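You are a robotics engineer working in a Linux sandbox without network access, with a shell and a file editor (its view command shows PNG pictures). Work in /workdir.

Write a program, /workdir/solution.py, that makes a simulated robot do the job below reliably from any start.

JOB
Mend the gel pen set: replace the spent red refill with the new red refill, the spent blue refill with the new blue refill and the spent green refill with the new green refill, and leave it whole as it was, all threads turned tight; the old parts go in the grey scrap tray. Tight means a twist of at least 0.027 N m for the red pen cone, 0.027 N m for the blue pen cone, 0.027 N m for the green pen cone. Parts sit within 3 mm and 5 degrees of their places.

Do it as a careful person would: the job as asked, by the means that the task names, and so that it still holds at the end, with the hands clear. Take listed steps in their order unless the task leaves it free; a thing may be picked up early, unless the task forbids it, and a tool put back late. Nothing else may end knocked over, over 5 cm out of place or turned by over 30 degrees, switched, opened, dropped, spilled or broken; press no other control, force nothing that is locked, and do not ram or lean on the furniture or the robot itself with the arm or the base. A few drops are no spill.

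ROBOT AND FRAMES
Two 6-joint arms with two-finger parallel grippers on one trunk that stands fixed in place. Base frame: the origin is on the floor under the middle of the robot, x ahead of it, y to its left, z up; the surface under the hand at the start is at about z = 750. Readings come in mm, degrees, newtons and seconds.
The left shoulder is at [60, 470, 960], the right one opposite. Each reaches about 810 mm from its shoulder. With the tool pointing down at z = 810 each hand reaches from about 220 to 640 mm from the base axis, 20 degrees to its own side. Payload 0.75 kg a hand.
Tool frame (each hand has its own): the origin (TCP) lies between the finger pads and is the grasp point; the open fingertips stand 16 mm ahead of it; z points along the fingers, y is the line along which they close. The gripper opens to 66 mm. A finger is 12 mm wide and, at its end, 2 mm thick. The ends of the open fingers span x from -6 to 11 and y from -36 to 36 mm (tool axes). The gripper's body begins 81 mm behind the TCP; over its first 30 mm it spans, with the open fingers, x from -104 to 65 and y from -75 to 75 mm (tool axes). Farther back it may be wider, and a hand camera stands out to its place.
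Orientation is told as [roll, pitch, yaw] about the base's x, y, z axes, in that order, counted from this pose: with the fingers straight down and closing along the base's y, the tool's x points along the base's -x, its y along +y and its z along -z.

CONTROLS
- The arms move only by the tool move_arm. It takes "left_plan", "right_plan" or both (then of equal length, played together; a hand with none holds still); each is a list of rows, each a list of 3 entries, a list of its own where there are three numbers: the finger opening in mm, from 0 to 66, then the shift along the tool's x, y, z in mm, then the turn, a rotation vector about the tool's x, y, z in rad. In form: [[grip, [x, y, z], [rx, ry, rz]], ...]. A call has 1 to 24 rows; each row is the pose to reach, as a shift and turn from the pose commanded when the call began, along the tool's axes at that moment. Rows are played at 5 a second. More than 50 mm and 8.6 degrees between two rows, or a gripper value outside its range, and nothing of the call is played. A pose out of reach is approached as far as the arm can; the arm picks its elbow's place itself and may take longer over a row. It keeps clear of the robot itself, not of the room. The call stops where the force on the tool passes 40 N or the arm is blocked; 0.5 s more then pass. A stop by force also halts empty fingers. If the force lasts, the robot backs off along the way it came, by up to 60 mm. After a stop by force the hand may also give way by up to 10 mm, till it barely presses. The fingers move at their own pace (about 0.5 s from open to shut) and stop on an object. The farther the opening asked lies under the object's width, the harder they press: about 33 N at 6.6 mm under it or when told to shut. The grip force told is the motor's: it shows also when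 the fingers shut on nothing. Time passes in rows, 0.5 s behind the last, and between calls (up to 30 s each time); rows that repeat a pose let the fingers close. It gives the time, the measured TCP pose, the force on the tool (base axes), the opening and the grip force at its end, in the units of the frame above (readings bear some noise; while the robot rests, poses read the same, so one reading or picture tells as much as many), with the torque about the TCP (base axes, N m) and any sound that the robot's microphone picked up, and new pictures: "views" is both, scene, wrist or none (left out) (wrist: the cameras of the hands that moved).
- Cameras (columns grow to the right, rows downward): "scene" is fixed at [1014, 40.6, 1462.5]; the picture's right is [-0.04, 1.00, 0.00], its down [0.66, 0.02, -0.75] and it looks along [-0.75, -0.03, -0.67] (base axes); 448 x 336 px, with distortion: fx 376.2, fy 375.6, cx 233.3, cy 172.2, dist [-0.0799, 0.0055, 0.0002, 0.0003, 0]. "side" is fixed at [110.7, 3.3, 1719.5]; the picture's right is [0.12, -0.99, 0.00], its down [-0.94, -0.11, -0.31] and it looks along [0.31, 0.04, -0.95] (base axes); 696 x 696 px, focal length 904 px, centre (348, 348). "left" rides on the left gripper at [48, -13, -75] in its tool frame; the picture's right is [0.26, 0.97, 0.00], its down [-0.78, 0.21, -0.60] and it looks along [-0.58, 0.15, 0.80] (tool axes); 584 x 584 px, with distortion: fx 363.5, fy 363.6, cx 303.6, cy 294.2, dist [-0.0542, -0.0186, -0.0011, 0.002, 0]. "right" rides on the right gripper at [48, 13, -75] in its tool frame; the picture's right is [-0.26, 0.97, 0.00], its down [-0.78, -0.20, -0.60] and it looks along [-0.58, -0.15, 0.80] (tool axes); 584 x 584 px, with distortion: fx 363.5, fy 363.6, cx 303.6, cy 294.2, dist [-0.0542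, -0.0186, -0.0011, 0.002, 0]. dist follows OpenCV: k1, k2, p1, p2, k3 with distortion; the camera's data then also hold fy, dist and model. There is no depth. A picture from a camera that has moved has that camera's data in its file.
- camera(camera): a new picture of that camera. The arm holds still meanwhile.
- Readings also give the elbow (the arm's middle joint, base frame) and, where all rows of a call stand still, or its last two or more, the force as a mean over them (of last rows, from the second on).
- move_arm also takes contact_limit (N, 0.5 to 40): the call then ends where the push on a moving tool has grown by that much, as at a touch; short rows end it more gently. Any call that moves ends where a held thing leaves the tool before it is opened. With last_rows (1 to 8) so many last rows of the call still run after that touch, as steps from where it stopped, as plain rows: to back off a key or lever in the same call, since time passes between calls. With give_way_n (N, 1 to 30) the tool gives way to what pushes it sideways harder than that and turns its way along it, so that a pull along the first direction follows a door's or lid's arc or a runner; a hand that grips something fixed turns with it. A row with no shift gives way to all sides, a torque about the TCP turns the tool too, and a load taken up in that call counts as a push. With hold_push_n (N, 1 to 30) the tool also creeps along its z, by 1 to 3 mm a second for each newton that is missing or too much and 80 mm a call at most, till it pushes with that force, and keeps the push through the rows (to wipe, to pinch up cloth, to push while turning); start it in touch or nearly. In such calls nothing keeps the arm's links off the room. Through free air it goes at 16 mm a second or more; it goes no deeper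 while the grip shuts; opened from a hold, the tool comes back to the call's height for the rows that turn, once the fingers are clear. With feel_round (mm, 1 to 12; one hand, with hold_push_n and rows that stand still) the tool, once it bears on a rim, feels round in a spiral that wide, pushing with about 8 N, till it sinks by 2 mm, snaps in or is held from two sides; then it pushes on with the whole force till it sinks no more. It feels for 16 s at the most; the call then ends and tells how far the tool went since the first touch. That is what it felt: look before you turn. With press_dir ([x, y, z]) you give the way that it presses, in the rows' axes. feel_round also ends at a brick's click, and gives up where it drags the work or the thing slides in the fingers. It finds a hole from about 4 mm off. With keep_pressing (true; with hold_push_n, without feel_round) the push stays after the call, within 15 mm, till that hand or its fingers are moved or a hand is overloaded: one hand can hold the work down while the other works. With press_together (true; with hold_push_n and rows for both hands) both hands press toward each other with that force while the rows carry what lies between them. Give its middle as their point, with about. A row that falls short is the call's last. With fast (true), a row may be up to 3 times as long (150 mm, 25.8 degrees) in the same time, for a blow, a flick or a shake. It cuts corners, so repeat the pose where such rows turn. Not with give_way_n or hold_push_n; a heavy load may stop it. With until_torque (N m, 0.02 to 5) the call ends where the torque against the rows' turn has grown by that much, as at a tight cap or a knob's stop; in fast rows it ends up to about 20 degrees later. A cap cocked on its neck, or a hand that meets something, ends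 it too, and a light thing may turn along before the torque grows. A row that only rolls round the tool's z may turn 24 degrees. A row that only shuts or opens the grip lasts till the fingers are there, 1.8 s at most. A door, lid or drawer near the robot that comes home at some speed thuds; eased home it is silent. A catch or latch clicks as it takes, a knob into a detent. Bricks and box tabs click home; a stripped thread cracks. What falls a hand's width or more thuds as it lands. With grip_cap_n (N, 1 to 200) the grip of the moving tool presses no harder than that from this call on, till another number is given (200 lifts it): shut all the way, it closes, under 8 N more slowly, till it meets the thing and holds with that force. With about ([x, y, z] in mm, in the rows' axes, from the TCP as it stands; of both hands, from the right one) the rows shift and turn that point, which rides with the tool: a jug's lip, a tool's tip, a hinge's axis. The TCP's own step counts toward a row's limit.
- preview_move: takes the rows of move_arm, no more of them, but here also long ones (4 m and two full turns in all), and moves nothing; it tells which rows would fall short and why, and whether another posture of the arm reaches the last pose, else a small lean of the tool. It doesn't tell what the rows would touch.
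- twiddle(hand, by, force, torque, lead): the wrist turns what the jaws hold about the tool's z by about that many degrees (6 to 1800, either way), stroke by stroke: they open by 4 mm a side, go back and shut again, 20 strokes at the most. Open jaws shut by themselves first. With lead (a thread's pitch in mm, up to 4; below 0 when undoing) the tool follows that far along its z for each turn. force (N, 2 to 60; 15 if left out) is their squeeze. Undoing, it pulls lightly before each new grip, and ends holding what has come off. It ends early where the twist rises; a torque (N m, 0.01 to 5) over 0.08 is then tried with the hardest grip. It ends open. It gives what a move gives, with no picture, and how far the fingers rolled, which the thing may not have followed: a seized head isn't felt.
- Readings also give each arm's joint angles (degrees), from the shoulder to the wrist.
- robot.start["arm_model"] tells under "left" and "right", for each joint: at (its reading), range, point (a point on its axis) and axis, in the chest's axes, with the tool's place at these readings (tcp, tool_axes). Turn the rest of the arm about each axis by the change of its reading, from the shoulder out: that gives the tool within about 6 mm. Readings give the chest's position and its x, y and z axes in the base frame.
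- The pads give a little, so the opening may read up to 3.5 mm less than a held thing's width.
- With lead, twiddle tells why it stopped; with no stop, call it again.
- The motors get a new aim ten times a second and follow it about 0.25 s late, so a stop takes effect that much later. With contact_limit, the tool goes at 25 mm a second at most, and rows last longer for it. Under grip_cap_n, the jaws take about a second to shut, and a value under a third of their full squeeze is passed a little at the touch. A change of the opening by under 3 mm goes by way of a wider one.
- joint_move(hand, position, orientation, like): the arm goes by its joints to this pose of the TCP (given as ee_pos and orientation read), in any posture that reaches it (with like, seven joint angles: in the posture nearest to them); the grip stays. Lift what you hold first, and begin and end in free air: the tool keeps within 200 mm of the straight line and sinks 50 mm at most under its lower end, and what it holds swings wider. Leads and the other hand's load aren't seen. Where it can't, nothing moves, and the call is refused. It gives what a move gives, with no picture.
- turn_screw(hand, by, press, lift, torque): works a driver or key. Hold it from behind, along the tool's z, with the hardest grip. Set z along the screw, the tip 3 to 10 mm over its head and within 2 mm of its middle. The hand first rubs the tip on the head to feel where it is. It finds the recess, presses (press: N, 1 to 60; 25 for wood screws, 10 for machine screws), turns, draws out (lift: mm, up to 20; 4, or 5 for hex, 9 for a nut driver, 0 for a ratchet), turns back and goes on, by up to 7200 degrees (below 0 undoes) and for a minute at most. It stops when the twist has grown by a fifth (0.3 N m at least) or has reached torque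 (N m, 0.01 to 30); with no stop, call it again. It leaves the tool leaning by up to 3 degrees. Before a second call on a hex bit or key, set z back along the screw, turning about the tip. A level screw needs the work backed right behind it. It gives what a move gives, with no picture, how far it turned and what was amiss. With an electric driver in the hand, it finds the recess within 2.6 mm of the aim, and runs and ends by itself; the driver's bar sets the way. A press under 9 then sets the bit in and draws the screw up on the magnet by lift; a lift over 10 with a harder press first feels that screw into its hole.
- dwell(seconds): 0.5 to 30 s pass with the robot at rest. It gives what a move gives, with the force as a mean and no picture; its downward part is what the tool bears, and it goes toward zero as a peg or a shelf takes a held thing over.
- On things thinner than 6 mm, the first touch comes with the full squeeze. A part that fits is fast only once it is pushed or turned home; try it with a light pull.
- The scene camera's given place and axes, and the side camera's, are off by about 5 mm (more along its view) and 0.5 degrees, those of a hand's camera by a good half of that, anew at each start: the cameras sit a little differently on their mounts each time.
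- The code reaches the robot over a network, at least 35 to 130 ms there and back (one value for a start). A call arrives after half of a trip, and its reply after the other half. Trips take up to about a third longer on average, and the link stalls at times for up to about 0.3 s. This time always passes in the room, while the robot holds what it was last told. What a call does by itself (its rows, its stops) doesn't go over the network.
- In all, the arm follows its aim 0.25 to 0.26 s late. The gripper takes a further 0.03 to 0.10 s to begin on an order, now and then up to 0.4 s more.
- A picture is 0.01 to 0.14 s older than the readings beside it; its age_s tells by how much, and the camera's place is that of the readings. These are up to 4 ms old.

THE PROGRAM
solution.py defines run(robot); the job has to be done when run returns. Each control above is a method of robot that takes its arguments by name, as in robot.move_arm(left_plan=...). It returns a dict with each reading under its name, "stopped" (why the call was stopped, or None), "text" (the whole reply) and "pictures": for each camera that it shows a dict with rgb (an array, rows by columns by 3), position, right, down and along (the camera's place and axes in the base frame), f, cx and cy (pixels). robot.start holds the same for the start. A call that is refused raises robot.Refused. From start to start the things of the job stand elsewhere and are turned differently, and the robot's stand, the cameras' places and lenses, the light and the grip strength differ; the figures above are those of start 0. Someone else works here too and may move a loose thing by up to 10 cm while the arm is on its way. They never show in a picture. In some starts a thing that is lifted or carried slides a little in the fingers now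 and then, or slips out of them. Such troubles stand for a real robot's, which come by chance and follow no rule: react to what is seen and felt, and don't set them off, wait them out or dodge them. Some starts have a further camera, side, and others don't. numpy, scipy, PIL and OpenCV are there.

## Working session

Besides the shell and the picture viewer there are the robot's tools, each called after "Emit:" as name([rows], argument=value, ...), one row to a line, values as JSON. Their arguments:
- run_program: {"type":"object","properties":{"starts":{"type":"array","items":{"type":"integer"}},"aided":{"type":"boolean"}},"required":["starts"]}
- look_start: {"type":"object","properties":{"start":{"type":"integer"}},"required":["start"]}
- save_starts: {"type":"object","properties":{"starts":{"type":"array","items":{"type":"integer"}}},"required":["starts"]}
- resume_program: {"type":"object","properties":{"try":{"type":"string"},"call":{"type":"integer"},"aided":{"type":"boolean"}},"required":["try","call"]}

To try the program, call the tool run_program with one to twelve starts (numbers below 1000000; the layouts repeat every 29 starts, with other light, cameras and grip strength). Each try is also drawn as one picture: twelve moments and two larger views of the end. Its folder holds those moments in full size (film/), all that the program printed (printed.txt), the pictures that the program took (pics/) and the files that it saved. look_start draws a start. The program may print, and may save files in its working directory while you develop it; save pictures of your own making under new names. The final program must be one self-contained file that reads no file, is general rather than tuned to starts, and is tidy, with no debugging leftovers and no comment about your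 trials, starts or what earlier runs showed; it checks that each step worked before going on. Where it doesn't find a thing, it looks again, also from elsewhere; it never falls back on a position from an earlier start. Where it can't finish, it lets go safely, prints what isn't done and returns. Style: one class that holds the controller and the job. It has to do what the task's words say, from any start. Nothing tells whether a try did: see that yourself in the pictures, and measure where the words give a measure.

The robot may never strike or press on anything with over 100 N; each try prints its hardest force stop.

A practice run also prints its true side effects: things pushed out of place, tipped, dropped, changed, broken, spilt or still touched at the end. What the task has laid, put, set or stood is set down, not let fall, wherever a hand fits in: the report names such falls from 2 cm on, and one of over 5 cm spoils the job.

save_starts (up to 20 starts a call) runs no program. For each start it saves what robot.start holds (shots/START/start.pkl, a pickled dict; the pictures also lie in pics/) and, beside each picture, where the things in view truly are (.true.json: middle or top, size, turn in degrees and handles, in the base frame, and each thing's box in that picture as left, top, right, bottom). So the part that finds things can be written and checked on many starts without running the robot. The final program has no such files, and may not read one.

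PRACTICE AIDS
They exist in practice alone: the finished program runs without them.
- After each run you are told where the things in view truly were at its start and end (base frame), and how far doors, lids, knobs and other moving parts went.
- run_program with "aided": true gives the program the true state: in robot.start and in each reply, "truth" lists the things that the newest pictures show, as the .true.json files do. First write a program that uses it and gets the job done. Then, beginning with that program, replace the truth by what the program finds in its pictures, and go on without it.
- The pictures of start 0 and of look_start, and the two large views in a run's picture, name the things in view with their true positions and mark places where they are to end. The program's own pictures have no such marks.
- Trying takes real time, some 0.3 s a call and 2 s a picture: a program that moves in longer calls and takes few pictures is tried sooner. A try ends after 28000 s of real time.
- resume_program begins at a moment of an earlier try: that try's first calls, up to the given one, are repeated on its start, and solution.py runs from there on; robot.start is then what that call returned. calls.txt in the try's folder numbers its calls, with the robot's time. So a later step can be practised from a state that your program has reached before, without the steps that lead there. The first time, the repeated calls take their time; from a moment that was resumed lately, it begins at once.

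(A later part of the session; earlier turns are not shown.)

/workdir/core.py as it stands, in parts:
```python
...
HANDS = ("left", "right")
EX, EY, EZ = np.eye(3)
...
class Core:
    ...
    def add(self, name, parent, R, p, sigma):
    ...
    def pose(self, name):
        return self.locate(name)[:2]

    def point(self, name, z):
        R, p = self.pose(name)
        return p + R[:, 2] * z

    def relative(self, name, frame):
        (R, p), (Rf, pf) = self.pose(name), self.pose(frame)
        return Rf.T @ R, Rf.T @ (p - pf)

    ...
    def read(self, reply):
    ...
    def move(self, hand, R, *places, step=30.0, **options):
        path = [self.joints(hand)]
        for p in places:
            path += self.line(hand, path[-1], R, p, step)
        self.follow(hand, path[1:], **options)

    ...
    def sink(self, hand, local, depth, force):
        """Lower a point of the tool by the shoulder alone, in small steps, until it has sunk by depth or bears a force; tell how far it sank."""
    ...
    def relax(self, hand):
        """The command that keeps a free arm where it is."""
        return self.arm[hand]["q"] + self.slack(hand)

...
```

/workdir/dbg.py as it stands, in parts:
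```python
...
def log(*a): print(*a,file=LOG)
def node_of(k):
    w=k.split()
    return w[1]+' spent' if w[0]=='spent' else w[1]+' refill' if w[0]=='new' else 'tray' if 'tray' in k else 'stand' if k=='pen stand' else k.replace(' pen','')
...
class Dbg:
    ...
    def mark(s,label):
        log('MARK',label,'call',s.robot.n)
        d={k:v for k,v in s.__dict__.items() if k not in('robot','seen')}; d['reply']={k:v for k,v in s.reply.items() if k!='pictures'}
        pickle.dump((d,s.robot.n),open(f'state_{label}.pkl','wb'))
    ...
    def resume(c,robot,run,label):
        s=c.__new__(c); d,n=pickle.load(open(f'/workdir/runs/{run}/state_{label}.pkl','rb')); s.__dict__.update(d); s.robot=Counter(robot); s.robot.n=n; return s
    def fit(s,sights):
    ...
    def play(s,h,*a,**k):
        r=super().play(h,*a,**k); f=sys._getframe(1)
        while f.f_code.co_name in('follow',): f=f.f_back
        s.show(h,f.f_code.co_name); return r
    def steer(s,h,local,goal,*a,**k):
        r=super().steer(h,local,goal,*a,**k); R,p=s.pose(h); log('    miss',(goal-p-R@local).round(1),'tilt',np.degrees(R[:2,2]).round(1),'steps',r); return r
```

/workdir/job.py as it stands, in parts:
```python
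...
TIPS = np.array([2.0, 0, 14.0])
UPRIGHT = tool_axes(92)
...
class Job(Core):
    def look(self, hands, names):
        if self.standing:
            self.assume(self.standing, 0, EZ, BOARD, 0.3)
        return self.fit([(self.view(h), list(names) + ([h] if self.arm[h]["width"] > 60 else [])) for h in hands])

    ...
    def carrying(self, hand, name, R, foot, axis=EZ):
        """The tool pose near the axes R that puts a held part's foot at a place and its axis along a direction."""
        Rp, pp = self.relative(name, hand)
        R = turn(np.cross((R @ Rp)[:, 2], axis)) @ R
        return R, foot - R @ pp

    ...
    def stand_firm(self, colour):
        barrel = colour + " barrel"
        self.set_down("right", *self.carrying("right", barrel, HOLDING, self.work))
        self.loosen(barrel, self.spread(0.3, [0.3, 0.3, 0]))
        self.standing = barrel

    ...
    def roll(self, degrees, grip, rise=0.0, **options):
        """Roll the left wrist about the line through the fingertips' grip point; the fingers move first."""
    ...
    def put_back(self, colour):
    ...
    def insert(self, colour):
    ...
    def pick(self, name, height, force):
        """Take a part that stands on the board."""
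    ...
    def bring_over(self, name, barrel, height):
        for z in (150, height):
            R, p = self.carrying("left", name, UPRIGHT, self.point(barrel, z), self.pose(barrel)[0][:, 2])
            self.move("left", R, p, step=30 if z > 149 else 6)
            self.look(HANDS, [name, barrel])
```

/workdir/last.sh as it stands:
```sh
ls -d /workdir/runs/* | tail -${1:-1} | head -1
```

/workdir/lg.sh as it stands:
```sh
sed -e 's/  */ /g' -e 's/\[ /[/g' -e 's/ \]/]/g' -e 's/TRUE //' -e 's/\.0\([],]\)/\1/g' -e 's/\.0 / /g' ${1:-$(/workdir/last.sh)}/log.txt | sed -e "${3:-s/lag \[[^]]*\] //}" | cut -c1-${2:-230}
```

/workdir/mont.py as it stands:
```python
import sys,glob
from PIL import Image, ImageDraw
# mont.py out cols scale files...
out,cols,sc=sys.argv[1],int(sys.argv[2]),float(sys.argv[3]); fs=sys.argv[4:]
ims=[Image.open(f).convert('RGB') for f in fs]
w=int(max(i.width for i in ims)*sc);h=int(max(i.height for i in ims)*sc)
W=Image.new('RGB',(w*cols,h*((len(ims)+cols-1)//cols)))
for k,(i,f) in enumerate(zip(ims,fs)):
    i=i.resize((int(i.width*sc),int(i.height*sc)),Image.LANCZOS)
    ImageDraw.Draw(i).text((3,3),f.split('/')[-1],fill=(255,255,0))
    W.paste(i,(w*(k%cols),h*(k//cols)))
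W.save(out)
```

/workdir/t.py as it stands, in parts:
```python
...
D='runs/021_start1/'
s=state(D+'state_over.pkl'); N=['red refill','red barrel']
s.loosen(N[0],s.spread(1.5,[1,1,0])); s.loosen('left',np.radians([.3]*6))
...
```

```bash
cd /workdir && cat > solution.py <<'E'
import sys; sys.path.insert(0,'/workdir')
from dbg import *
from job import *
class X(Dbg,Job): pass
def run(robot):
    s=X.resume(robot,'025_start1','coned'); sp=s.spread
    s.read(robot.start)
    s.focus=['red pen barrel','red pen cone','red pen cap']
    cone,barrel,cap=N=['red cone','red barrel','red cap']
    s.move('left',UPRIGHT,s.point(cone,6)-UPRIGHT@TIPS,step=10); s.look(HANDS,N[:2]); s.steer('left',TIPS,s.point(cone,5.5))
    for f in (4,6,8,10):
        s.play('left',[s.relax('left')],17); s.roll(40,17); s.play('left',[s.relax('left')]*6,0,grip_cap_n=f); s.roll(-40,0); s.look(['left'],N[:2])
    s.roll(150,0,grip_cap_n=15); s.look(['left'],N[:2]); s.roll(-150,17)
    s.move('left',UPRIGHT,s.point(cone,65))
    s.stand_firm('red')
    s.pick(cap,22,200); s.mark('cappicked')
    s.bring_over(cap,barrel,136)
    def rel(tag):
        R,p=s.relative(cap,barrel); log('   >>',tag,'foot in barrel',s.pose(barrel)[0]@(p-111*EZ),'tilt',np.degrees(s.pose(cap)[0][:2,2]-s.pose(barrel)[0][:2,2]),'in hand',s.relative(cap,'left')[1])
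    rel('over')
    foot=lambda: s.relative(cap,'left')[1]
    s.steer('left',foot(),s.point(barrel,136),(1,1,2))
    R,p=s.carrying('left',cap,UPRIGHT,s.point(barrel,121),s.pose(barrel)[0][:,2]); s.move('left',R,p,step=5); s.look(HANDS,N); rel('121')
    s.steer('left',foot(),s.point(barrel,116),(.7,.7,1.5),above=5)
    log('sank',s.sink('left',foot(),14,16)); s.look(HANDS,N); rel('down'); s.mark('capdown')
    s.play('left',[s.relax('left')],22); s.add(cap,barrel,np.eye(3),111*EZ,sp([.1,.1,2],0))
    s.move('left',UPRIGHT,s.point(cap,70)); s.look(HANDS,N); rel('off'); s.mark('capped')
    s.move('left',UPRIGHT,np.array([300.,250,1000]))
    s.put_back('red'); s.mark('done')
E
```

```text
(no output)
```

Emit:
resume_program(try="025_start1", call=337, aided=true)

```text
start 1: the program ran to its end; ended at 401 s after 96 calls; force stops 0; side effects: gel red is still touched; pen stand is still touched; picture: runs/026_start1/film.png
truly, at the start (base frame, mm): red pen barrel middle [460.0, 0.0, 827.0], turned -90.0 degrees; new red refill middle [400.0, 100.0, 823.0], turned -90.0 degrees; blue pen barrel middle [460.0, -70.0, 827.0], turned -90.0 degrees; new blue refill middle [400.0, 200.0, 823.0], turned -90.0 degrees; green pen barrel middle [460.0, -140.0, 827.0], turned -90.0 degrees; new green refill middle [400.0, 150.0, 823.0], turned -90.0 degrees; red pen cone middle [460.0, 0.0, 890.0], turned -90.0 degrees; red pen cap middle [460.0, -1.0, 897.0], turned -90.0 degrees; blue pen cone middle [460.0, -70.0, 890.0], turned -90.0 degrees; blue pen cap middle [460.0, -72.0, 897.0], turned -90.0 degrees; green pen cone middle [460.0, -140.0, 890.0], turned -90.0 degrees; green pen cap middle [460.0, -141.0, 897.0], turned -90.0 degrees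; spent red refill middle [460.0, 0.0, 839.0], turned -90.0 degrees; spent green refill middle [460.0, -140.0, 839.0], turned -90.0 degrees; grey scrap tray top [390.0, -305.0, 763.0], turned -90.0 degrees; gel pen work board middle [400.0, -70.0, 774.0], turned -90.0 degrees
truly, at the end (base frame, mm): red pen barrel middle [460.0, -1.0, 828.0], turned -79.0 degrees; new red refill middle [461.0, -1.0, 839.0], turned -114.0 degrees; blue pen barrel middle [460.0, -70.0, 827.0], turned -90.0 degrees; new blue refill middle [400.0, 200.0, 823.0], turned -90.0 degrees; green pen barrel middle [460.0, -140.0, 827.0], turned -90.0 degrees; new green refill middle [400.0, 150.0, 823.0], turned -90.0 degrees; red pen cone middle [461.0, -2.0, 890.0], turned 101.0 degrees; red pen cap middle [461.0, -3.0, 897.0], turned -84.0 degrees; blue pen cone middle [460.0, -70.0, 890.0], turned -90.0 degrees; blue pen cap middle [460.0, -72.0, 897.0], turned -90.0 degrees; green pen cone middle [460.0, -140.0, 890.0], turned -90.0 degrees; green pen cap middle [460.0, -142.0, 897.0], turned -90.0 degrees; spent red refill middle [384.0, -293.0, 766.0], turned -90.0 degrees; spent blue refill middle [460.0, -70.0, 839.0], turned -90.0 degrees; spent green refill middle [460.0, -140.0, 839.0], turned -90.0 degrees; grey scrap tray top [390.0, -302.0, 763.0], turned -90.0 degrees
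truly, parts that move: pen drawer slides from 0 (shut) to 300 (open) mm: 0 at the start, 0 to 0 on the way, 0 at the end
```

```bash
cd /workdir && ./lg.sh "" 190 's/lag \[[^]]*\] //;s/T \[[^]]*\] //' | grep -v " feel l"
```

```text
338 move l t 318.2 p [335.8 73. 893.1] F [-0.3 -1.8 3.] B 2.8 w 17.4 0 
 fit070 L:rcone 24/42 L:rbarr 17/37 R:rcone 8/17 R:rbarr 12/21
 red barrel [333, 72, 820] y -68 t 3 est mid [334.2 72.3 819.5] tilt [0.9 0.]
 red cone [336, 72, 882] y 100 t 3 est mid [335.3 72.1 882.1] tilt [0.9 0.]
341 steer l t 319.1 p [336.1 74.5 891.7] F [-1.6 2.3 -0.7] B -0.6 w 17.4 0 
 miss [-0.8 -0.4 0.2] tilt [-0.5 0.1] steps 1
342 run l t 319.9 p [336.2 74.1 891.6] F [4.3 -5.5 -0.1] B 0.5 w 17.4 0.1 
343 roll l t 321 p [336.3 73.9 891.7] F [-0.2 -1.5 -0.8] B -0.8 w 17.4 0.1 
344 run l t 322.8 p [336.3 73.8 891.7] F [2.1 -3.1 0.3] B 0.6 w 9.1 13.1 
345 roll l t 323.9 p [335.9 73.7 891.7] F [5.4 -8.5 2.5] B 3.6 w 9 13 
 fit071 L:rcone 20/32 L:rbarr 16/29
 red barrel [333, 72, 820] y -68 t 3 est mid [334.2 72.3 819.5] tilt [1. -0.2]
 red cone [336, 72, 882] y 127 t 3 est mid [335.4 71.9 882.1] tilt [1. -0.2]
347 run l t 324.8 p [335.4 73.9 890.6] F [3.5 -4.8 1.4] B 1.8 w 16.9 0.1 
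348 roll l t 325.9 p [335.5 72.9 890.4] F [4.8 -6.5 1.1] B 1.8 w 16.9 0.1 
349 run l t 327.7 p [335.4 73.1 889.5] F [4.6 -5.4 1.4] B 2.2 w 9.4 4.1 
350 roll l t 328.8 p [334.8 72.6 889.5] F [2.8 -4.8 0.5] B 1.2 w 9.5 4.6 
 fit072 L:rcone 27/39 L:rbarr 11/27
 red barrel [333, 72, 820] y -68 t 2 est mid [333.5 72.7 819.5] tilt [0.8 0.1]
 red cone [336, 72, 882] y 146 t 2 est mid [334.5 72.6 882.] tilt [0.8 0.1]
352 run l t 330.1 p [334.5 72.9 889.1] F [3.4 -3.5 -0.9] B -0.4 w 16.5 0 
353 roll l t 331.4 p [334.4 71.9 888.9] F [1.9 -4.6 0.] B 0.5 w 16.5 0.1 
354 run l t 333.1 p [334.7 71.7 888.6] F [5.2 -6.1 2.7] B 3.4 w 9.3 11.1 
355 roll l t 334.3 p [334.9 71.7 888.5] F [5.9 -8.2 1.6] B 2.9 w 9.4 10.9 
 fit073 L:rcone 29/38 L:rbarr 10/25
 red barrel [333, 72, 820] y -68 t 2 est mid [333.5 72.7 819.5] tilt [0.7 0.1]
 red cone [336, 72, 882] y -179 t 2 est mid [334.4 72.6 882.] tilt [0.7 0.1]
357 run l t 335.6 p [334.1 72.5 887.6] F [0.6 -1.1 -1.4] B -1.3 w 17.7 0.1 
358 roll l t 336.9 p [334.1 72.5 887.8] F [-4.6 3.7 -1.3] B -1.8 w 17.7 0 
359 run l t 338.6 p [334.2 72.3 888.] F [2.9 -4. 0.6] B 0.8 w 9.1 16 
360 roll l t 339.8 p [334.4 72.4 888.] F [7.5 -8.6 2.2] B 3.5 w 9.2 16.4 
 fit074 L:rcone 29/37 L:rbarr 9/26
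 red barrel [333, 72, 820] y -68 t 2 est mid [333.2 72.9 819.5] tilt [0.7 0.2]
 red cone [335, 72, 882] y -141 t 2 est mid [334.1 72.8 882.] tilt [0.7 0.2]
362 roll l t 342 p [334.9 72.5 888.3] F [-7.3 9.3 0.6] B -0.8 w 9.3 16.3 
 fit075 L:rcone 27/37 L:rbarr 15/33
 red barrel [333, 72, 820] y -69 t 2 est mid [333.2 72.7 819.5] tilt [0.7 0.1]
 red cone [335, 73, 882] y 110 t 3 est mid [334. 72.7 882.] tilt [0.7 0.1]
364 roll l t 344.2 p [333.8 75.4 884.3] F [7.4 -9.3 -1.1] B 0.4 w 17.2 0 
365 move l t 345.1 p [333.1 73.1 936.6] F [0.3 -1.6 -4.6] B -4.2 w 17.2 0 
366 move r t 345.9 p [327.1 64.6 849.9] F [3.8 8.7 -7.6] B -6.2 w 9.6 27.8 
367 move r t 346.8 p [325. 64.9 846.] F [-2.5 -7.3 4.3] B 2.8 w 9.6 27.7 
368 swing l t 348.9 p [285.6 223.5 940.8] F [5.7 -6.2 0.2] B 0.2 w 22.1 0 
369 move l t 350.2 p [284.7 221.2 844.7] F [1.3 -0.2 2.3] B 2.1 w 22.1 0 
 fit076 L:rcap 24/24
 red cap [284, 223, 777] y -70 t 0 est mid [284.2 223. 777.3] tilt [0. 0.]
371 move l t 351.9 p [283.1 226.1 797.4] F [0.6 -0.7 2.] B 1.9 w 22.1 0.1 
 fit077 L:rcap 21/24
 red cap [284, 223, 777] y -70 t 0 est mid [284.1 222.9 777.3] tilt [0. 0.]
373 steer l t 352.7 p [283.9 226.5 793.9] F [0.6 -0.3 3.2] B 2.8 w 22.1 0.1 
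374 steer l t 353.4 p [285.2 223.4 793.7] F [1.3 -1.2 -2.2] B -2 w 22.1 0 
375 steer l t 354.2 p [284.1 224.7 793.9] F [-0.7 0.2 -3.7] B -3.4 w 22.1 0.1 
 miss [-0. 0.3 0.9] tilt [-0.4 -0.4] steps 3
376 take l t 354.9 p [284.1 224.5 794.] F [3.3 -3.5 0.] B 1.7 w 11.3 27.8 
377 move l t 356 p [284.6 224.6 816.] F [1.1 -0.7 -6.1] B -4.8 w 11.3 28.2 
378 move l t 357.4 p [283.8 227.5 937.2] F [0.3 -1. -4.3] B -3.8 w 11.3 28 
 fit078 L:rcap 18/24
 red cap [282, 224, 922] y -71 t 0 est mid [283.7 225.6 920.4] tilt [0.3 -0.2]
MARK cappicked call 379
380 move l t 359.2 p [328.6 71.5 938.3] F [-5.7 6.9 -1.8] B -1.7 w 11.3 28.4 
 fit079 L:rcap 17/24 L:rbarr 19/29 R:rcap 0/6 R:rbarr 20/21
 red barrel [329, 69, 821] y -69 t 1 est mid [329.5 69. 819.5] tilt [0.2 -0.2]
 red cap [329, 70, 921] y -73 t 1 est mid [327.9 70.3 920.7] tilt [0.7 -1.1]
383 move l t 360.3 p [329.1 70.6 928.8] F [1.9 -0.6 3.5] B 3.2 w 11.3 27.7 
 fit080 L:rcap 16/24 L:rbarr 18/31 R:rcap 0/5 R:rbarr 20/21
 red barrel [329, 69, 821] y -69 t 1 est mid [329.3 69.2 819.5] tilt [0.3 -0.2]
 red cap [330, 69, 913] y -74 t 0 est mid [329.3 68.7 911.9] tilt [0.2 -0.4]
 >> over foot in barrel [-0.37 -0.21 23.44] tilt [-0.06 -0.17] in hand [1.61 0.06 35.14]
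 miss [0.5 0.1 1.6] tilt [-0.4 -0.4] steps 0
386 move l t 361.6 p [330.5 69.5 915.6] F [-0.6 -1.5 4.7] B 4.3 w 11.3 27.9 
 fit081 L:rcone 4/41 L:rbarr 18/36 L:rcap 17/24 R:rcone 9/25 R:rbarr 20/21 R:rcap 0/5
 red barrel [329, 69, 821] y -69 t 1 est mid [330.1 68.8 819.4] tilt [0.5 -0.]
 red cone [330, 70, 883] y 111 t 1 est mid [330.8 68.6 881.9] tilt [0.5 -0.]
 red cap [331, 67, 900] y -73 t 0 est mid [330.8 67.4 900.4] tilt [0.2 -0.2]
 >> 121 foot in barrel [0.22 -1.28 11.95] tilt [-0.36 -0.2] in hand [1.62 0.02 35.09]
389 steer l t 362.6 p [331.1 69.2 915.5] F [1.1 -0.9 6.8] B 6.4 w 11.3 28.4 
390 steer l t 363.3 p [331.3 69.3 915.5] F [0.6 -1.1 1.9] B 2.2 w 11.3 28 
391 steer l t 364 p [331.3 69.4 915.5] F [5.2 -5.4 2.8] B 3.3 w 11.3 27.8 
 miss [-0.6 1.3 -5.5] tilt [-0.4 -0.6] steps 3
392 sink l t 364.8 p [331.2 69.4 915.5] F [-1.6 3. 6.] B 5.2 w 11.3 28.1 
393 sink l t 365.5 p [331.4 69.3 915.4] F [-4.4 8.1 6.2] B 5.8 w 11.3 27.5 
394 sink l t 366.3 p [331.9 69.2 915.2] F [-1.5 2.1 10.7] B 9.9 w 11.3 28.6 
395 sink l t 367 p [332.3 67.9 914.5] F [-5.5 6.3 10.7] B 10.2 w 11.3 28 
396 sink l t 367.8 p [331.6 68.8 906.2] F [2.2 -3.5 7.4] B 7.4 w 11.3 28 
397 sink l t 368.5 p [331.6 68.8 906.1] F [-0.9 0.7 7.1] B 7.1 w 11.3 27.4 
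398 sink l t 369.2 p [331.5 68.9 905.7] F [-2.8 4.1 7.3] B 7.3 w 11.3 27.9 
399 sink l t 370 p [331.4 69. 905.7] F [-0.4 2.4 8.8] B 8.4 w 11.3 28.8 
400 sink l t 370.7 p [331.6 68.4 905.] F [0.2 0.2 12.5] B 12.3 w 11.3 27.9 {'heard': 'snap'}
401 sink l t 371.5 p [332.1 68.2 904.8] F [-4. 6.5 13.1] B 12.8 w 11.3 27.9 
402 sink l t 372.2 p [332.3 68. 905.1] F [0.2 0.4 16.1] B 15.8 w 11.3 27.9 
403 sink l t 373 p [332.7 67.8 905.] F [-3.6 5.1 17.2] B 17.1 w 11.3 28.2 
sank 14.266660298112917
 fit082 L:rcone 4/31 L:rbarr 4/35 L:rcap 20/24 R:rcone 0/25 R:rbarr 20/21 R:rcap 0/5
 red barrel [330, 69, 819] y -69 t 2 est mid [333.2 68.4 819.5] tilt [0.6 -0.6]
 red cone [332, 69, 882] y 111 t 2 est mid [333.9 67.6 881.9] tilt [0.6 -0.6]
 red cap [332, 67, 889] y -74 t 4 est mid [330.6 66. 888.4] tilt [1.1 -1.]
 >> down foot in barrel [-3.49 -1.49 -0.03] tilt [0.52 -0.45] in hand [1.67 -0.02 34.99]
MARK capdown call 405
406 run l t 374.4 p [330.4 69.1 896.] F [6.2 -7.6 -1.4] B -0.5 w 22.7 0.2 
407 move l t 375.4 p [332.1 70.5 938.4] F [0.5 0. -5.] B -4.6 w 22.7 0.1 
 fit083 L:rcone 0/42 L:rbarr 10/33 L:rcap 21/24 R:rcone 0/25 R:rbarr 19/21 R:rcap 3/13
 red barrel [329, 70, 820] y -69 t 2 est mid [332.9 68.8 819.6] tilt [0.1 0.]
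 red cone [331, 70, 882] y 111 t 2 est mid [333.1 68.6 882.] tilt [0.1 0.]
 red cap [332, 69, 889] y -74 t 2 est mid [333. 68.9 886.7] tilt [0.1 0.]
 >> off foot in barrel [0.03 0.04 -1.84] tilt [0. 0.] in hand [2.31 1.84 68.25]
MARK capped call 409
410 move l t 377.5 p [302.4 247.6 1003.3] F [5.5 -5.5 0.8] B 0.2 w 22.7 0 
411 move r t 378.7 p [328.5 63.4 906.3] F [2.3 6.9 -7.7] B -6.7 w 9.6 28 
412 move r t 380.4 p [454.3 -1.1 906.5] F [-4.6 -7.2 3.5] B 3 w 9.6 28.2 
414 swing l t 386.9 p [413.2 105.4 949.9] F [-4.6 4.5 1.] B 0.6 w 66 0 
 fit084 L:stan 51/56 L:rbarr 30/37 L:rcap 24/24 L:bcap 14/14 L:gcap 24/24 L:left 47/68 R:rbarr 19/21 R:rcap 6/13 R:bcap 0/8
 red barrel [457, 4, 882] y -87 t 2 est mid [455.3 6.9 884.7] tilt [1.5 -0.3]
 red cap [459, 2, 952] y -92 t 2 est mid [457.2 6.6 952.1] tilt [1.5 -0.3]
417 move r t 388.6 p [454. -1.7 896.2] F [0.7 1.7 3.1] B 3 w 9.6 28 
 fit085 L:stan 52/56 L:rbarr 25/37 L:rcap 24/24 L:bcap 24/24 L:gcap 24/24 L:left 44/68
 red barrel [460, -2, 870] y -87 t 0 est mid [459. 0.4 871.8] tilt [-0.3 -0.1]
 red cap [460, -3, 939] y -92 t 0 est mid [458.8 0.4 939.4] tilt [-0.3 -0.1]
419 move r t 389.6 p [453.2 -2.3 894.6] F [-2.4 -3.1 3.9] B 3.3 w 9.6 28.1 
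420 steer r t 390.3 p [453.3 -2. 895.] F [0.5 2.1 -1.4] B -1.3 w 9.6 28.4 
421 steer r t 391.1 p [453.5 -2.2 894.9] F [2.5 4. -0.8] B -0.1 w 9.6 27.5 
 miss [0.3 -0.3 -1.8] tilt [50.8 25.6] steps 3
422 move r t 392.4 p [456.6 -0.6 890.7] F [-3.2 -3.8 12.3] B 11.4 w 9.6 28.1 
 fit086 L:stan 44/47 L:rbarr 17/38 L:rcap 7/24 L:bcap 23/24 L:gcap 24/24 L:left 45/68
 red barrel [462, 0, 864] y -86 t 2 est mid [462.8 3.4 866.4] tilt [-2. -0.8]
 red cap [464, 0, 934] y -91 t 2 est mid [460.6 2.5 934.] tilt [-2. -0.8]
424 move r t 394.1 p [460.9 4. 889.2] F [-0.8 -4.4 20.9] B 20.2 w 9.9 28.2 
425 move r t 396.1 p [453.8 -1.3 848.5] F [2.2 3.9 2.3] B 3.4 w 9 28.8 
426 move r t 396.8 p [453.2 -1.3 847.] F [3.6 6.5 14.8] B 16.2 w 8.6 27.8 
427 move r t 397.6 p [454. -1.3 846.7] F [-3.7 -4.7 20.3] B 18.8 w 8.6 27.8 
428 move r t 398.4 p [454.1 -1.5 846.7] F [-1. 0.4 20.1] B 20.1 w 8.6 27.6 
429 move r t 399.2 p [454.5 -1.1 846.5] F [-0.5 -1. 21.6] B 21.4 w 8.6 28.3 
 fit087 L:stan 25/28 L:rbarr 18/38 L:rcap 24/24 L:bbarr 26/28 L:bcap 24/24 L:gbarr 30/34 L:gcap 24/24 L:left 31/68
 red barrel [460, -1, 827] y -77 t 1 est mid [460.6 0.4 828.3] tilt [-1.1 -1.7]
 red cap [460, -3, 897] y -82 t 1 est mid [459.4 -1.5 896.2] tilt [-1.1 -1.7]
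431 put_backr t 400.6 p [451.6 -9.9 827.] F [1.6 3.4 0.2] B 0.8 w 20.7 0.5 
 fit088 L:stan 45/49 L:rbarr 26/34 L:rcap 24/24 L:bbarr 32/34 L:bcap 24/24 L:gbarr 30/34 L:gcap 24/24 L:left 36/68 R:stan 0/47 R:rbarr 27/34 R:rcap 8/24
 red barrel [460, -1, 828] y -79 t 1 est mid [460.3 -1.4 827.5] tilt [0.4 -1.]
 red cap [461, -3, 897] y -84 t 1 est mid [460.9 -2.6 895.8] tilt [0.4 -1.]
MARK done call 433
```

```bash
cd /workdir && cat > solution.py <<'E'
import sys; sys.path.insert(0,'/workdir')
from dbg import *
from job import *
class X(Dbg,Job):
    def show(s,*a): pass
def run(robot):
    s=X.resume(robot,'025_start1','stroke1'); sp=s.spread
    s.read(robot.start)
    a=s.arm['left']
    def note():
        d=s.robot.move_arm(left_plan=[[0,[0,0,0],[0,0,0]]]*5,views='wrist'); s.read(d)
        y={node_of(t['name']):t['yaw'] for t in d['truth']}
        log(round(np.degrees(a['q'][5])),'cone',y.get('red cone'),'barrel',y.get('red barrel'),'Tz',a['torque'][2],'lag %.2f'%np.degrees(a['aim']-a['q'])[5],d['left_width'],d['left_grip_force'],d.get('heard'),s.h)
    s.h=None
    s.roll(70,0,grip_cap_n=200); note()
    for k in range(22):
        aim=a['aim'].copy(); aim[5]+=np.radians(6); s.h=(s.play('left',[aim]).get('heard'),a['torque'][2]); note()
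    for k in range(14):
        aim=a['aim'].copy(); aim[5]-=np.radians(6); s.h=(s.play('left',[aim]).get('heard'),a['torque'][2]); note()
E
```

```text
(no output)
```

Emit:
resume_program(try="025_start1", call=295, aided=true)

```text
start 1: the program ran to its end; ended at 354 s after 74 calls; force stops 0; side effects: gel red is still touched; gel red cone is still touched; picture: runs/027_start1/film.png
truly, at the start (base frame, mm): red pen barrel middle [460.0, 0.0, 827.0], turned -90.0 degrees; new red refill middle [400.0, 100.0, 823.0], turned -90.0 degrees; blue pen barrel middle [460.0, -70.0, 827.0], turned -90.0 degrees; new blue refill middle [400.0, 200.0, 823.0], turned -90.0 degrees; green pen barrel middle [460.0, -140.0, 827.0], turned -90.0 degrees; new green refill middle [400.0, 150.0, 823.0], turned -90.0 degrees; red pen cone middle [460.0, 0.0, 890.0], turned -90.0 degrees; red pen cap middle [460.0, -1.0, 897.0], turned -90.0 degrees; blue pen cone middle [460.0, -70.0, 890.0], turned -90.0 degrees; blue pen cap middle [460.0, -72.0, 897.0], turned -90.0 degrees; green pen cone middle [460.0, -140.0, 890.0], turned -90.0 degrees; green pen cap middle [460.0, -141.0, 897.0], turned -90.0 degrees; spent red refill middle [460.0, 0.0, 839.0], turned -90.0 degrees; spent green refill middle [460.0, -140.0, 839.0], turned -90.0 degrees; grey scrap tray top [390.0, -305.0, 763.0], turned -90.0 degrees; gel pen work board middle [400.0, -70.0, 774.0], turned -90.0 degrees
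truly, at the end (base frame, mm): red pen barrel middle [333.0, 72.0, 820.0], turned -68.0 degrees; new red refill middle [333.0, 73.0, 831.0], turned -97.0 degrees; blue pen barrel middle [460.0, -70.0, 827.0], turned -90.0 degrees; new blue refill middle [400.0, 200.0, 823.0], turned -90.0 degrees; green pen barrel middle [460.0, -140.0, 827.0], turned -90.0 degrees; new green refill middle [400.0, 150.0, 823.0], turned -90.0 degrees; red pen cone middle [334.0, 73.0, 882.0], turned -180.0 degrees; red pen cap middle [284.0, 223.0, 777.0], turned -70.0 degrees; blue pen cap middle [460.0, -71.0, 897.0], turned -90.0 degrees; green pen cone middle [460.0, -140.0, 890.0], turned -90.0 degrees; green pen cap middle [460.0, -141.0, 897.0], turned -90.0 degrees; spent red refill middle [384.0, -293.0, 766.0], turned -90.0 degrees; grey scrap tray top [390.0, -302.0, 763.0], turned -90.0 degrees; gel pen work board middle [400.0, -70.0, 774.0], turned -90.0 degrees; pen stand middle [460.0, -70.0, 781.0], turned -90.0 degrees; wooden bead middle [486.0, 308.0, 771.0], turned -90.0 degrees
```

```bash
cd /workdir && ./lg.sh "" 190 's/xx//'
```

```text
-76 cone 153 barrel -66 Tz 0 lag -0.08 8.6 28.2 None None
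-71 cone 147 barrel -66 Tz 80 lag 0.33 8.6 27.9 None (None, np.float64(50.0))
-64 cone 141 barrel -66 Tz 30 lag 0.15 8.6 27.5 None (None, np.float64(70.0))
-59 cone 135 barrel -66 Tz 30 lag 0.35 8.6 28 None (None, np.float64(70.0))
-52 cone 129 barrel -66 Tz 70 lag 0.11 8.6 27.8 None (None, np.float64(50.0))
-47 cone 123 barrel -66 Tz 40 lag 0.19 8.6 27.8 None (None, np.float64(30.0))
-41 cone 117 barrel -66 Tz 90 lag 0.21 8.6 27.8 None (None, np.float64(30.0))
-35 cone 112 barrel -66 Tz 60 lag 0.30 8.6 28.3 None (None, np.float64(40.0))
-29 cone 106 barrel -66 Tz 80 lag 0.43 8.6 27.9 None (None, np.float64(0.0))
-23 cone 101 barrel -67 Tz 110 lag 0.90 8.6 28.4 None (None, np.float64(80.0))
-17 cone 100 barrel -67 Tz 70 lag 0.69 8.5 28 None (None, np.float64(90.0))
-11 cone 100 barrel -67 Tz 110 lag 0.72 8.5 27.7 None (None, np.float64(130.0))
-5 cone 99 barrel -67 Tz 130 lag 0.71 8.5 28.4 None (None, np.float64(90.0))
1 cone 99 barrel -67 Tz 160 lag 0.79 8.5 27.6 None (None, np.float64(100.0))
7 cone 97 barrel -68 Tz 80 lag 0.69 8.6 28 None (None, np.float64(120.0))
13 cone 98 barrel -68 Tz 110 lag 0.69 8.3 27.4 None (None, np.float64(160.0))
19 cone 98 barrel -69 Tz 70 lag 0.36 8.3 28.4 None (None, np.float64(30.0))
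25 cone 98 barrel -69 Tz 90 lag 0.63 8.3 28.2 None (None, np.float64(70.0))
31 cone 97 barrel -69 Tz 110 lag 0.57 8.3 28 None (None, np.float64(110.0))
37 cone 97 barrel -69 Tz 130 lag 0.91 8.3 27.6 None (None, np.float64(120.0))
43 cone 97 barrel -69 Tz 90 lag 0.80 8.3 27.9 None (None, np.float64(80.0))
49 cone 97 barrel -69 Tz 100 lag 0.66 8.3 28.6 None (None, np.float64(70.0))
55 cone 97 barrel -69 Tz 130 lag 0.78 8.3 27.9 None (None, np.float64(80.0))
50 cone 102 barrel -69 Tz -50 lag -0.55 8.3 27.6 None (None, np.float64(-40.0))
44 cone 108 barrel -69 Tz -80 lag -0.42 8.3 28 None (None, np.float64(-80.0))
38 cone 114 barrel -69 Tz -80 lag -0.32 8.3 27.8 None (None, np.float64(-70.0))
32 cone 120 barrel -69 Tz -70 lag -0.51 8.3 27.9 None (None, np.float64(-90.0))
26 cone 126 barrel -68 Tz -30 lag -0.31 8.3 27.8 None (None, np.float64(20.0))
20 cone 133 barrel -68 Tz -30 lag -0.09 8.3 27.7 None (None, np.float64(-20.0))
14 cone 138 barrel -68 Tz -60 lag -0.23 8.3 27.9 None (None, np.float64(-20.0))
8 cone 144 barrel -68 Tz -80 lag -0.64 8.3 28.4 None (None, np.float64(-50.0))
2 cone 150 barrel -68 Tz 0 lag -0.36 8.3 27.9 None (None, np.float64(-60.0))
-4 cone 157 barrel -68 Tz -50 lag -0.09 8.3 28.2 None (None, np.float64(20.0))
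-10 cone 162 barrel -68 Tz 10 lag -0.28 8.3 28.1 None (None, np.float64(-20.0))
-16 cone 168 barrel -68 Tz -40 lag -0.46 8.3 27.3 None (None, np.float64(-30.0))
-22 cone 175 barrel -68 Tz -40 lag -0.24 8.3 28 None (None, np.float64(-10.0))
-28 cone -180 barrel -68 Tz -60 lag -0.37 8.3 27.9 None (None, np.float64(-20.0))
```

```bash
cd /workdir && python mont.py m.png 5 0.8 $(for i in 1 2 3 5 7 8 10 11 13 15 17 20 23 26 28; do echo shots/$i/pics/000_scene.png; done); python mont.py m2.png 4 0.7 shots/{1,2,15,7}/pics/000_left.png shots/{1,2,15,7}/pics/000_right.png; cat rect.py
```

```text
import numpy as np, cv2, json, pickle
from PIL import Image
from job import *
def load_view(png):
    j=json.load(open(png[:-4]+'.json')); cam=png[:-4].split('_')[-1]
    return dict(camera=cam+' camera',rgb=np.asarray(Image.open(png).convert('RGB'),np.float32),dist=np.array(j.get('dist',[0]*5),float),f=np.array([j['f'],j.get('fy',j['f'])]),c=np.array([j['cx'],j['cy']]))
def state(p):
    s=Job.__new__(Job); s.__dict__.update(pickle.load(open(p,'rb'))[0]); return s
def rectify(s,view,name,z0,z1,half=9,sc=14,gain=1.6):
    Rc,pc=s.pose(view['camera']); R,p=s.pose(name); e=unit(np.cross(R[:,2],pc-p))
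    z,x=np.meshgrid(np.arange(z1,z0,-1/sc),np.arange(-half,half,1/sc),indexing='ij')
    W=p+z[...,None]*R[:,2]+x[...,None]*e
    u=pixels(view,(W.reshape(-1,3)-pc)@Rc).reshape(*z.shape,2)
    im=np.clip(cv2.remap(view['rgb'],u[...,0].astype('f'),u[...,1].astype('f'),cv2.INTER_CUBIC)*gain,0,255).astype(np.uint8)
    for zz in range(int(np.ceil(z0)),int(z1)+1):
        y=int((z1-zz)*sc); cv2.line(im,(0,y),(8 if zz%5==0 else 3,y),(255,255,0))
        if zz%5==0: cv2.putText(im,str(zz),(10,y+4),0,0.35,(255,255,0))
    for xx in range(-half+1,half): cv2.line(im,(int((xx+half)*sc),0),(int((xx+half)*sc),10 if xx%5==0 else 4),(255,255,0))
    d=R.T@(pc-s.point(name,(z0+z1)/2)); print(name,'elev',np.degrees(np.arcsin(d[2]/np.linalg.norm(d))).round(),'dist',np.linalg.norm(d).round())
    return im
```

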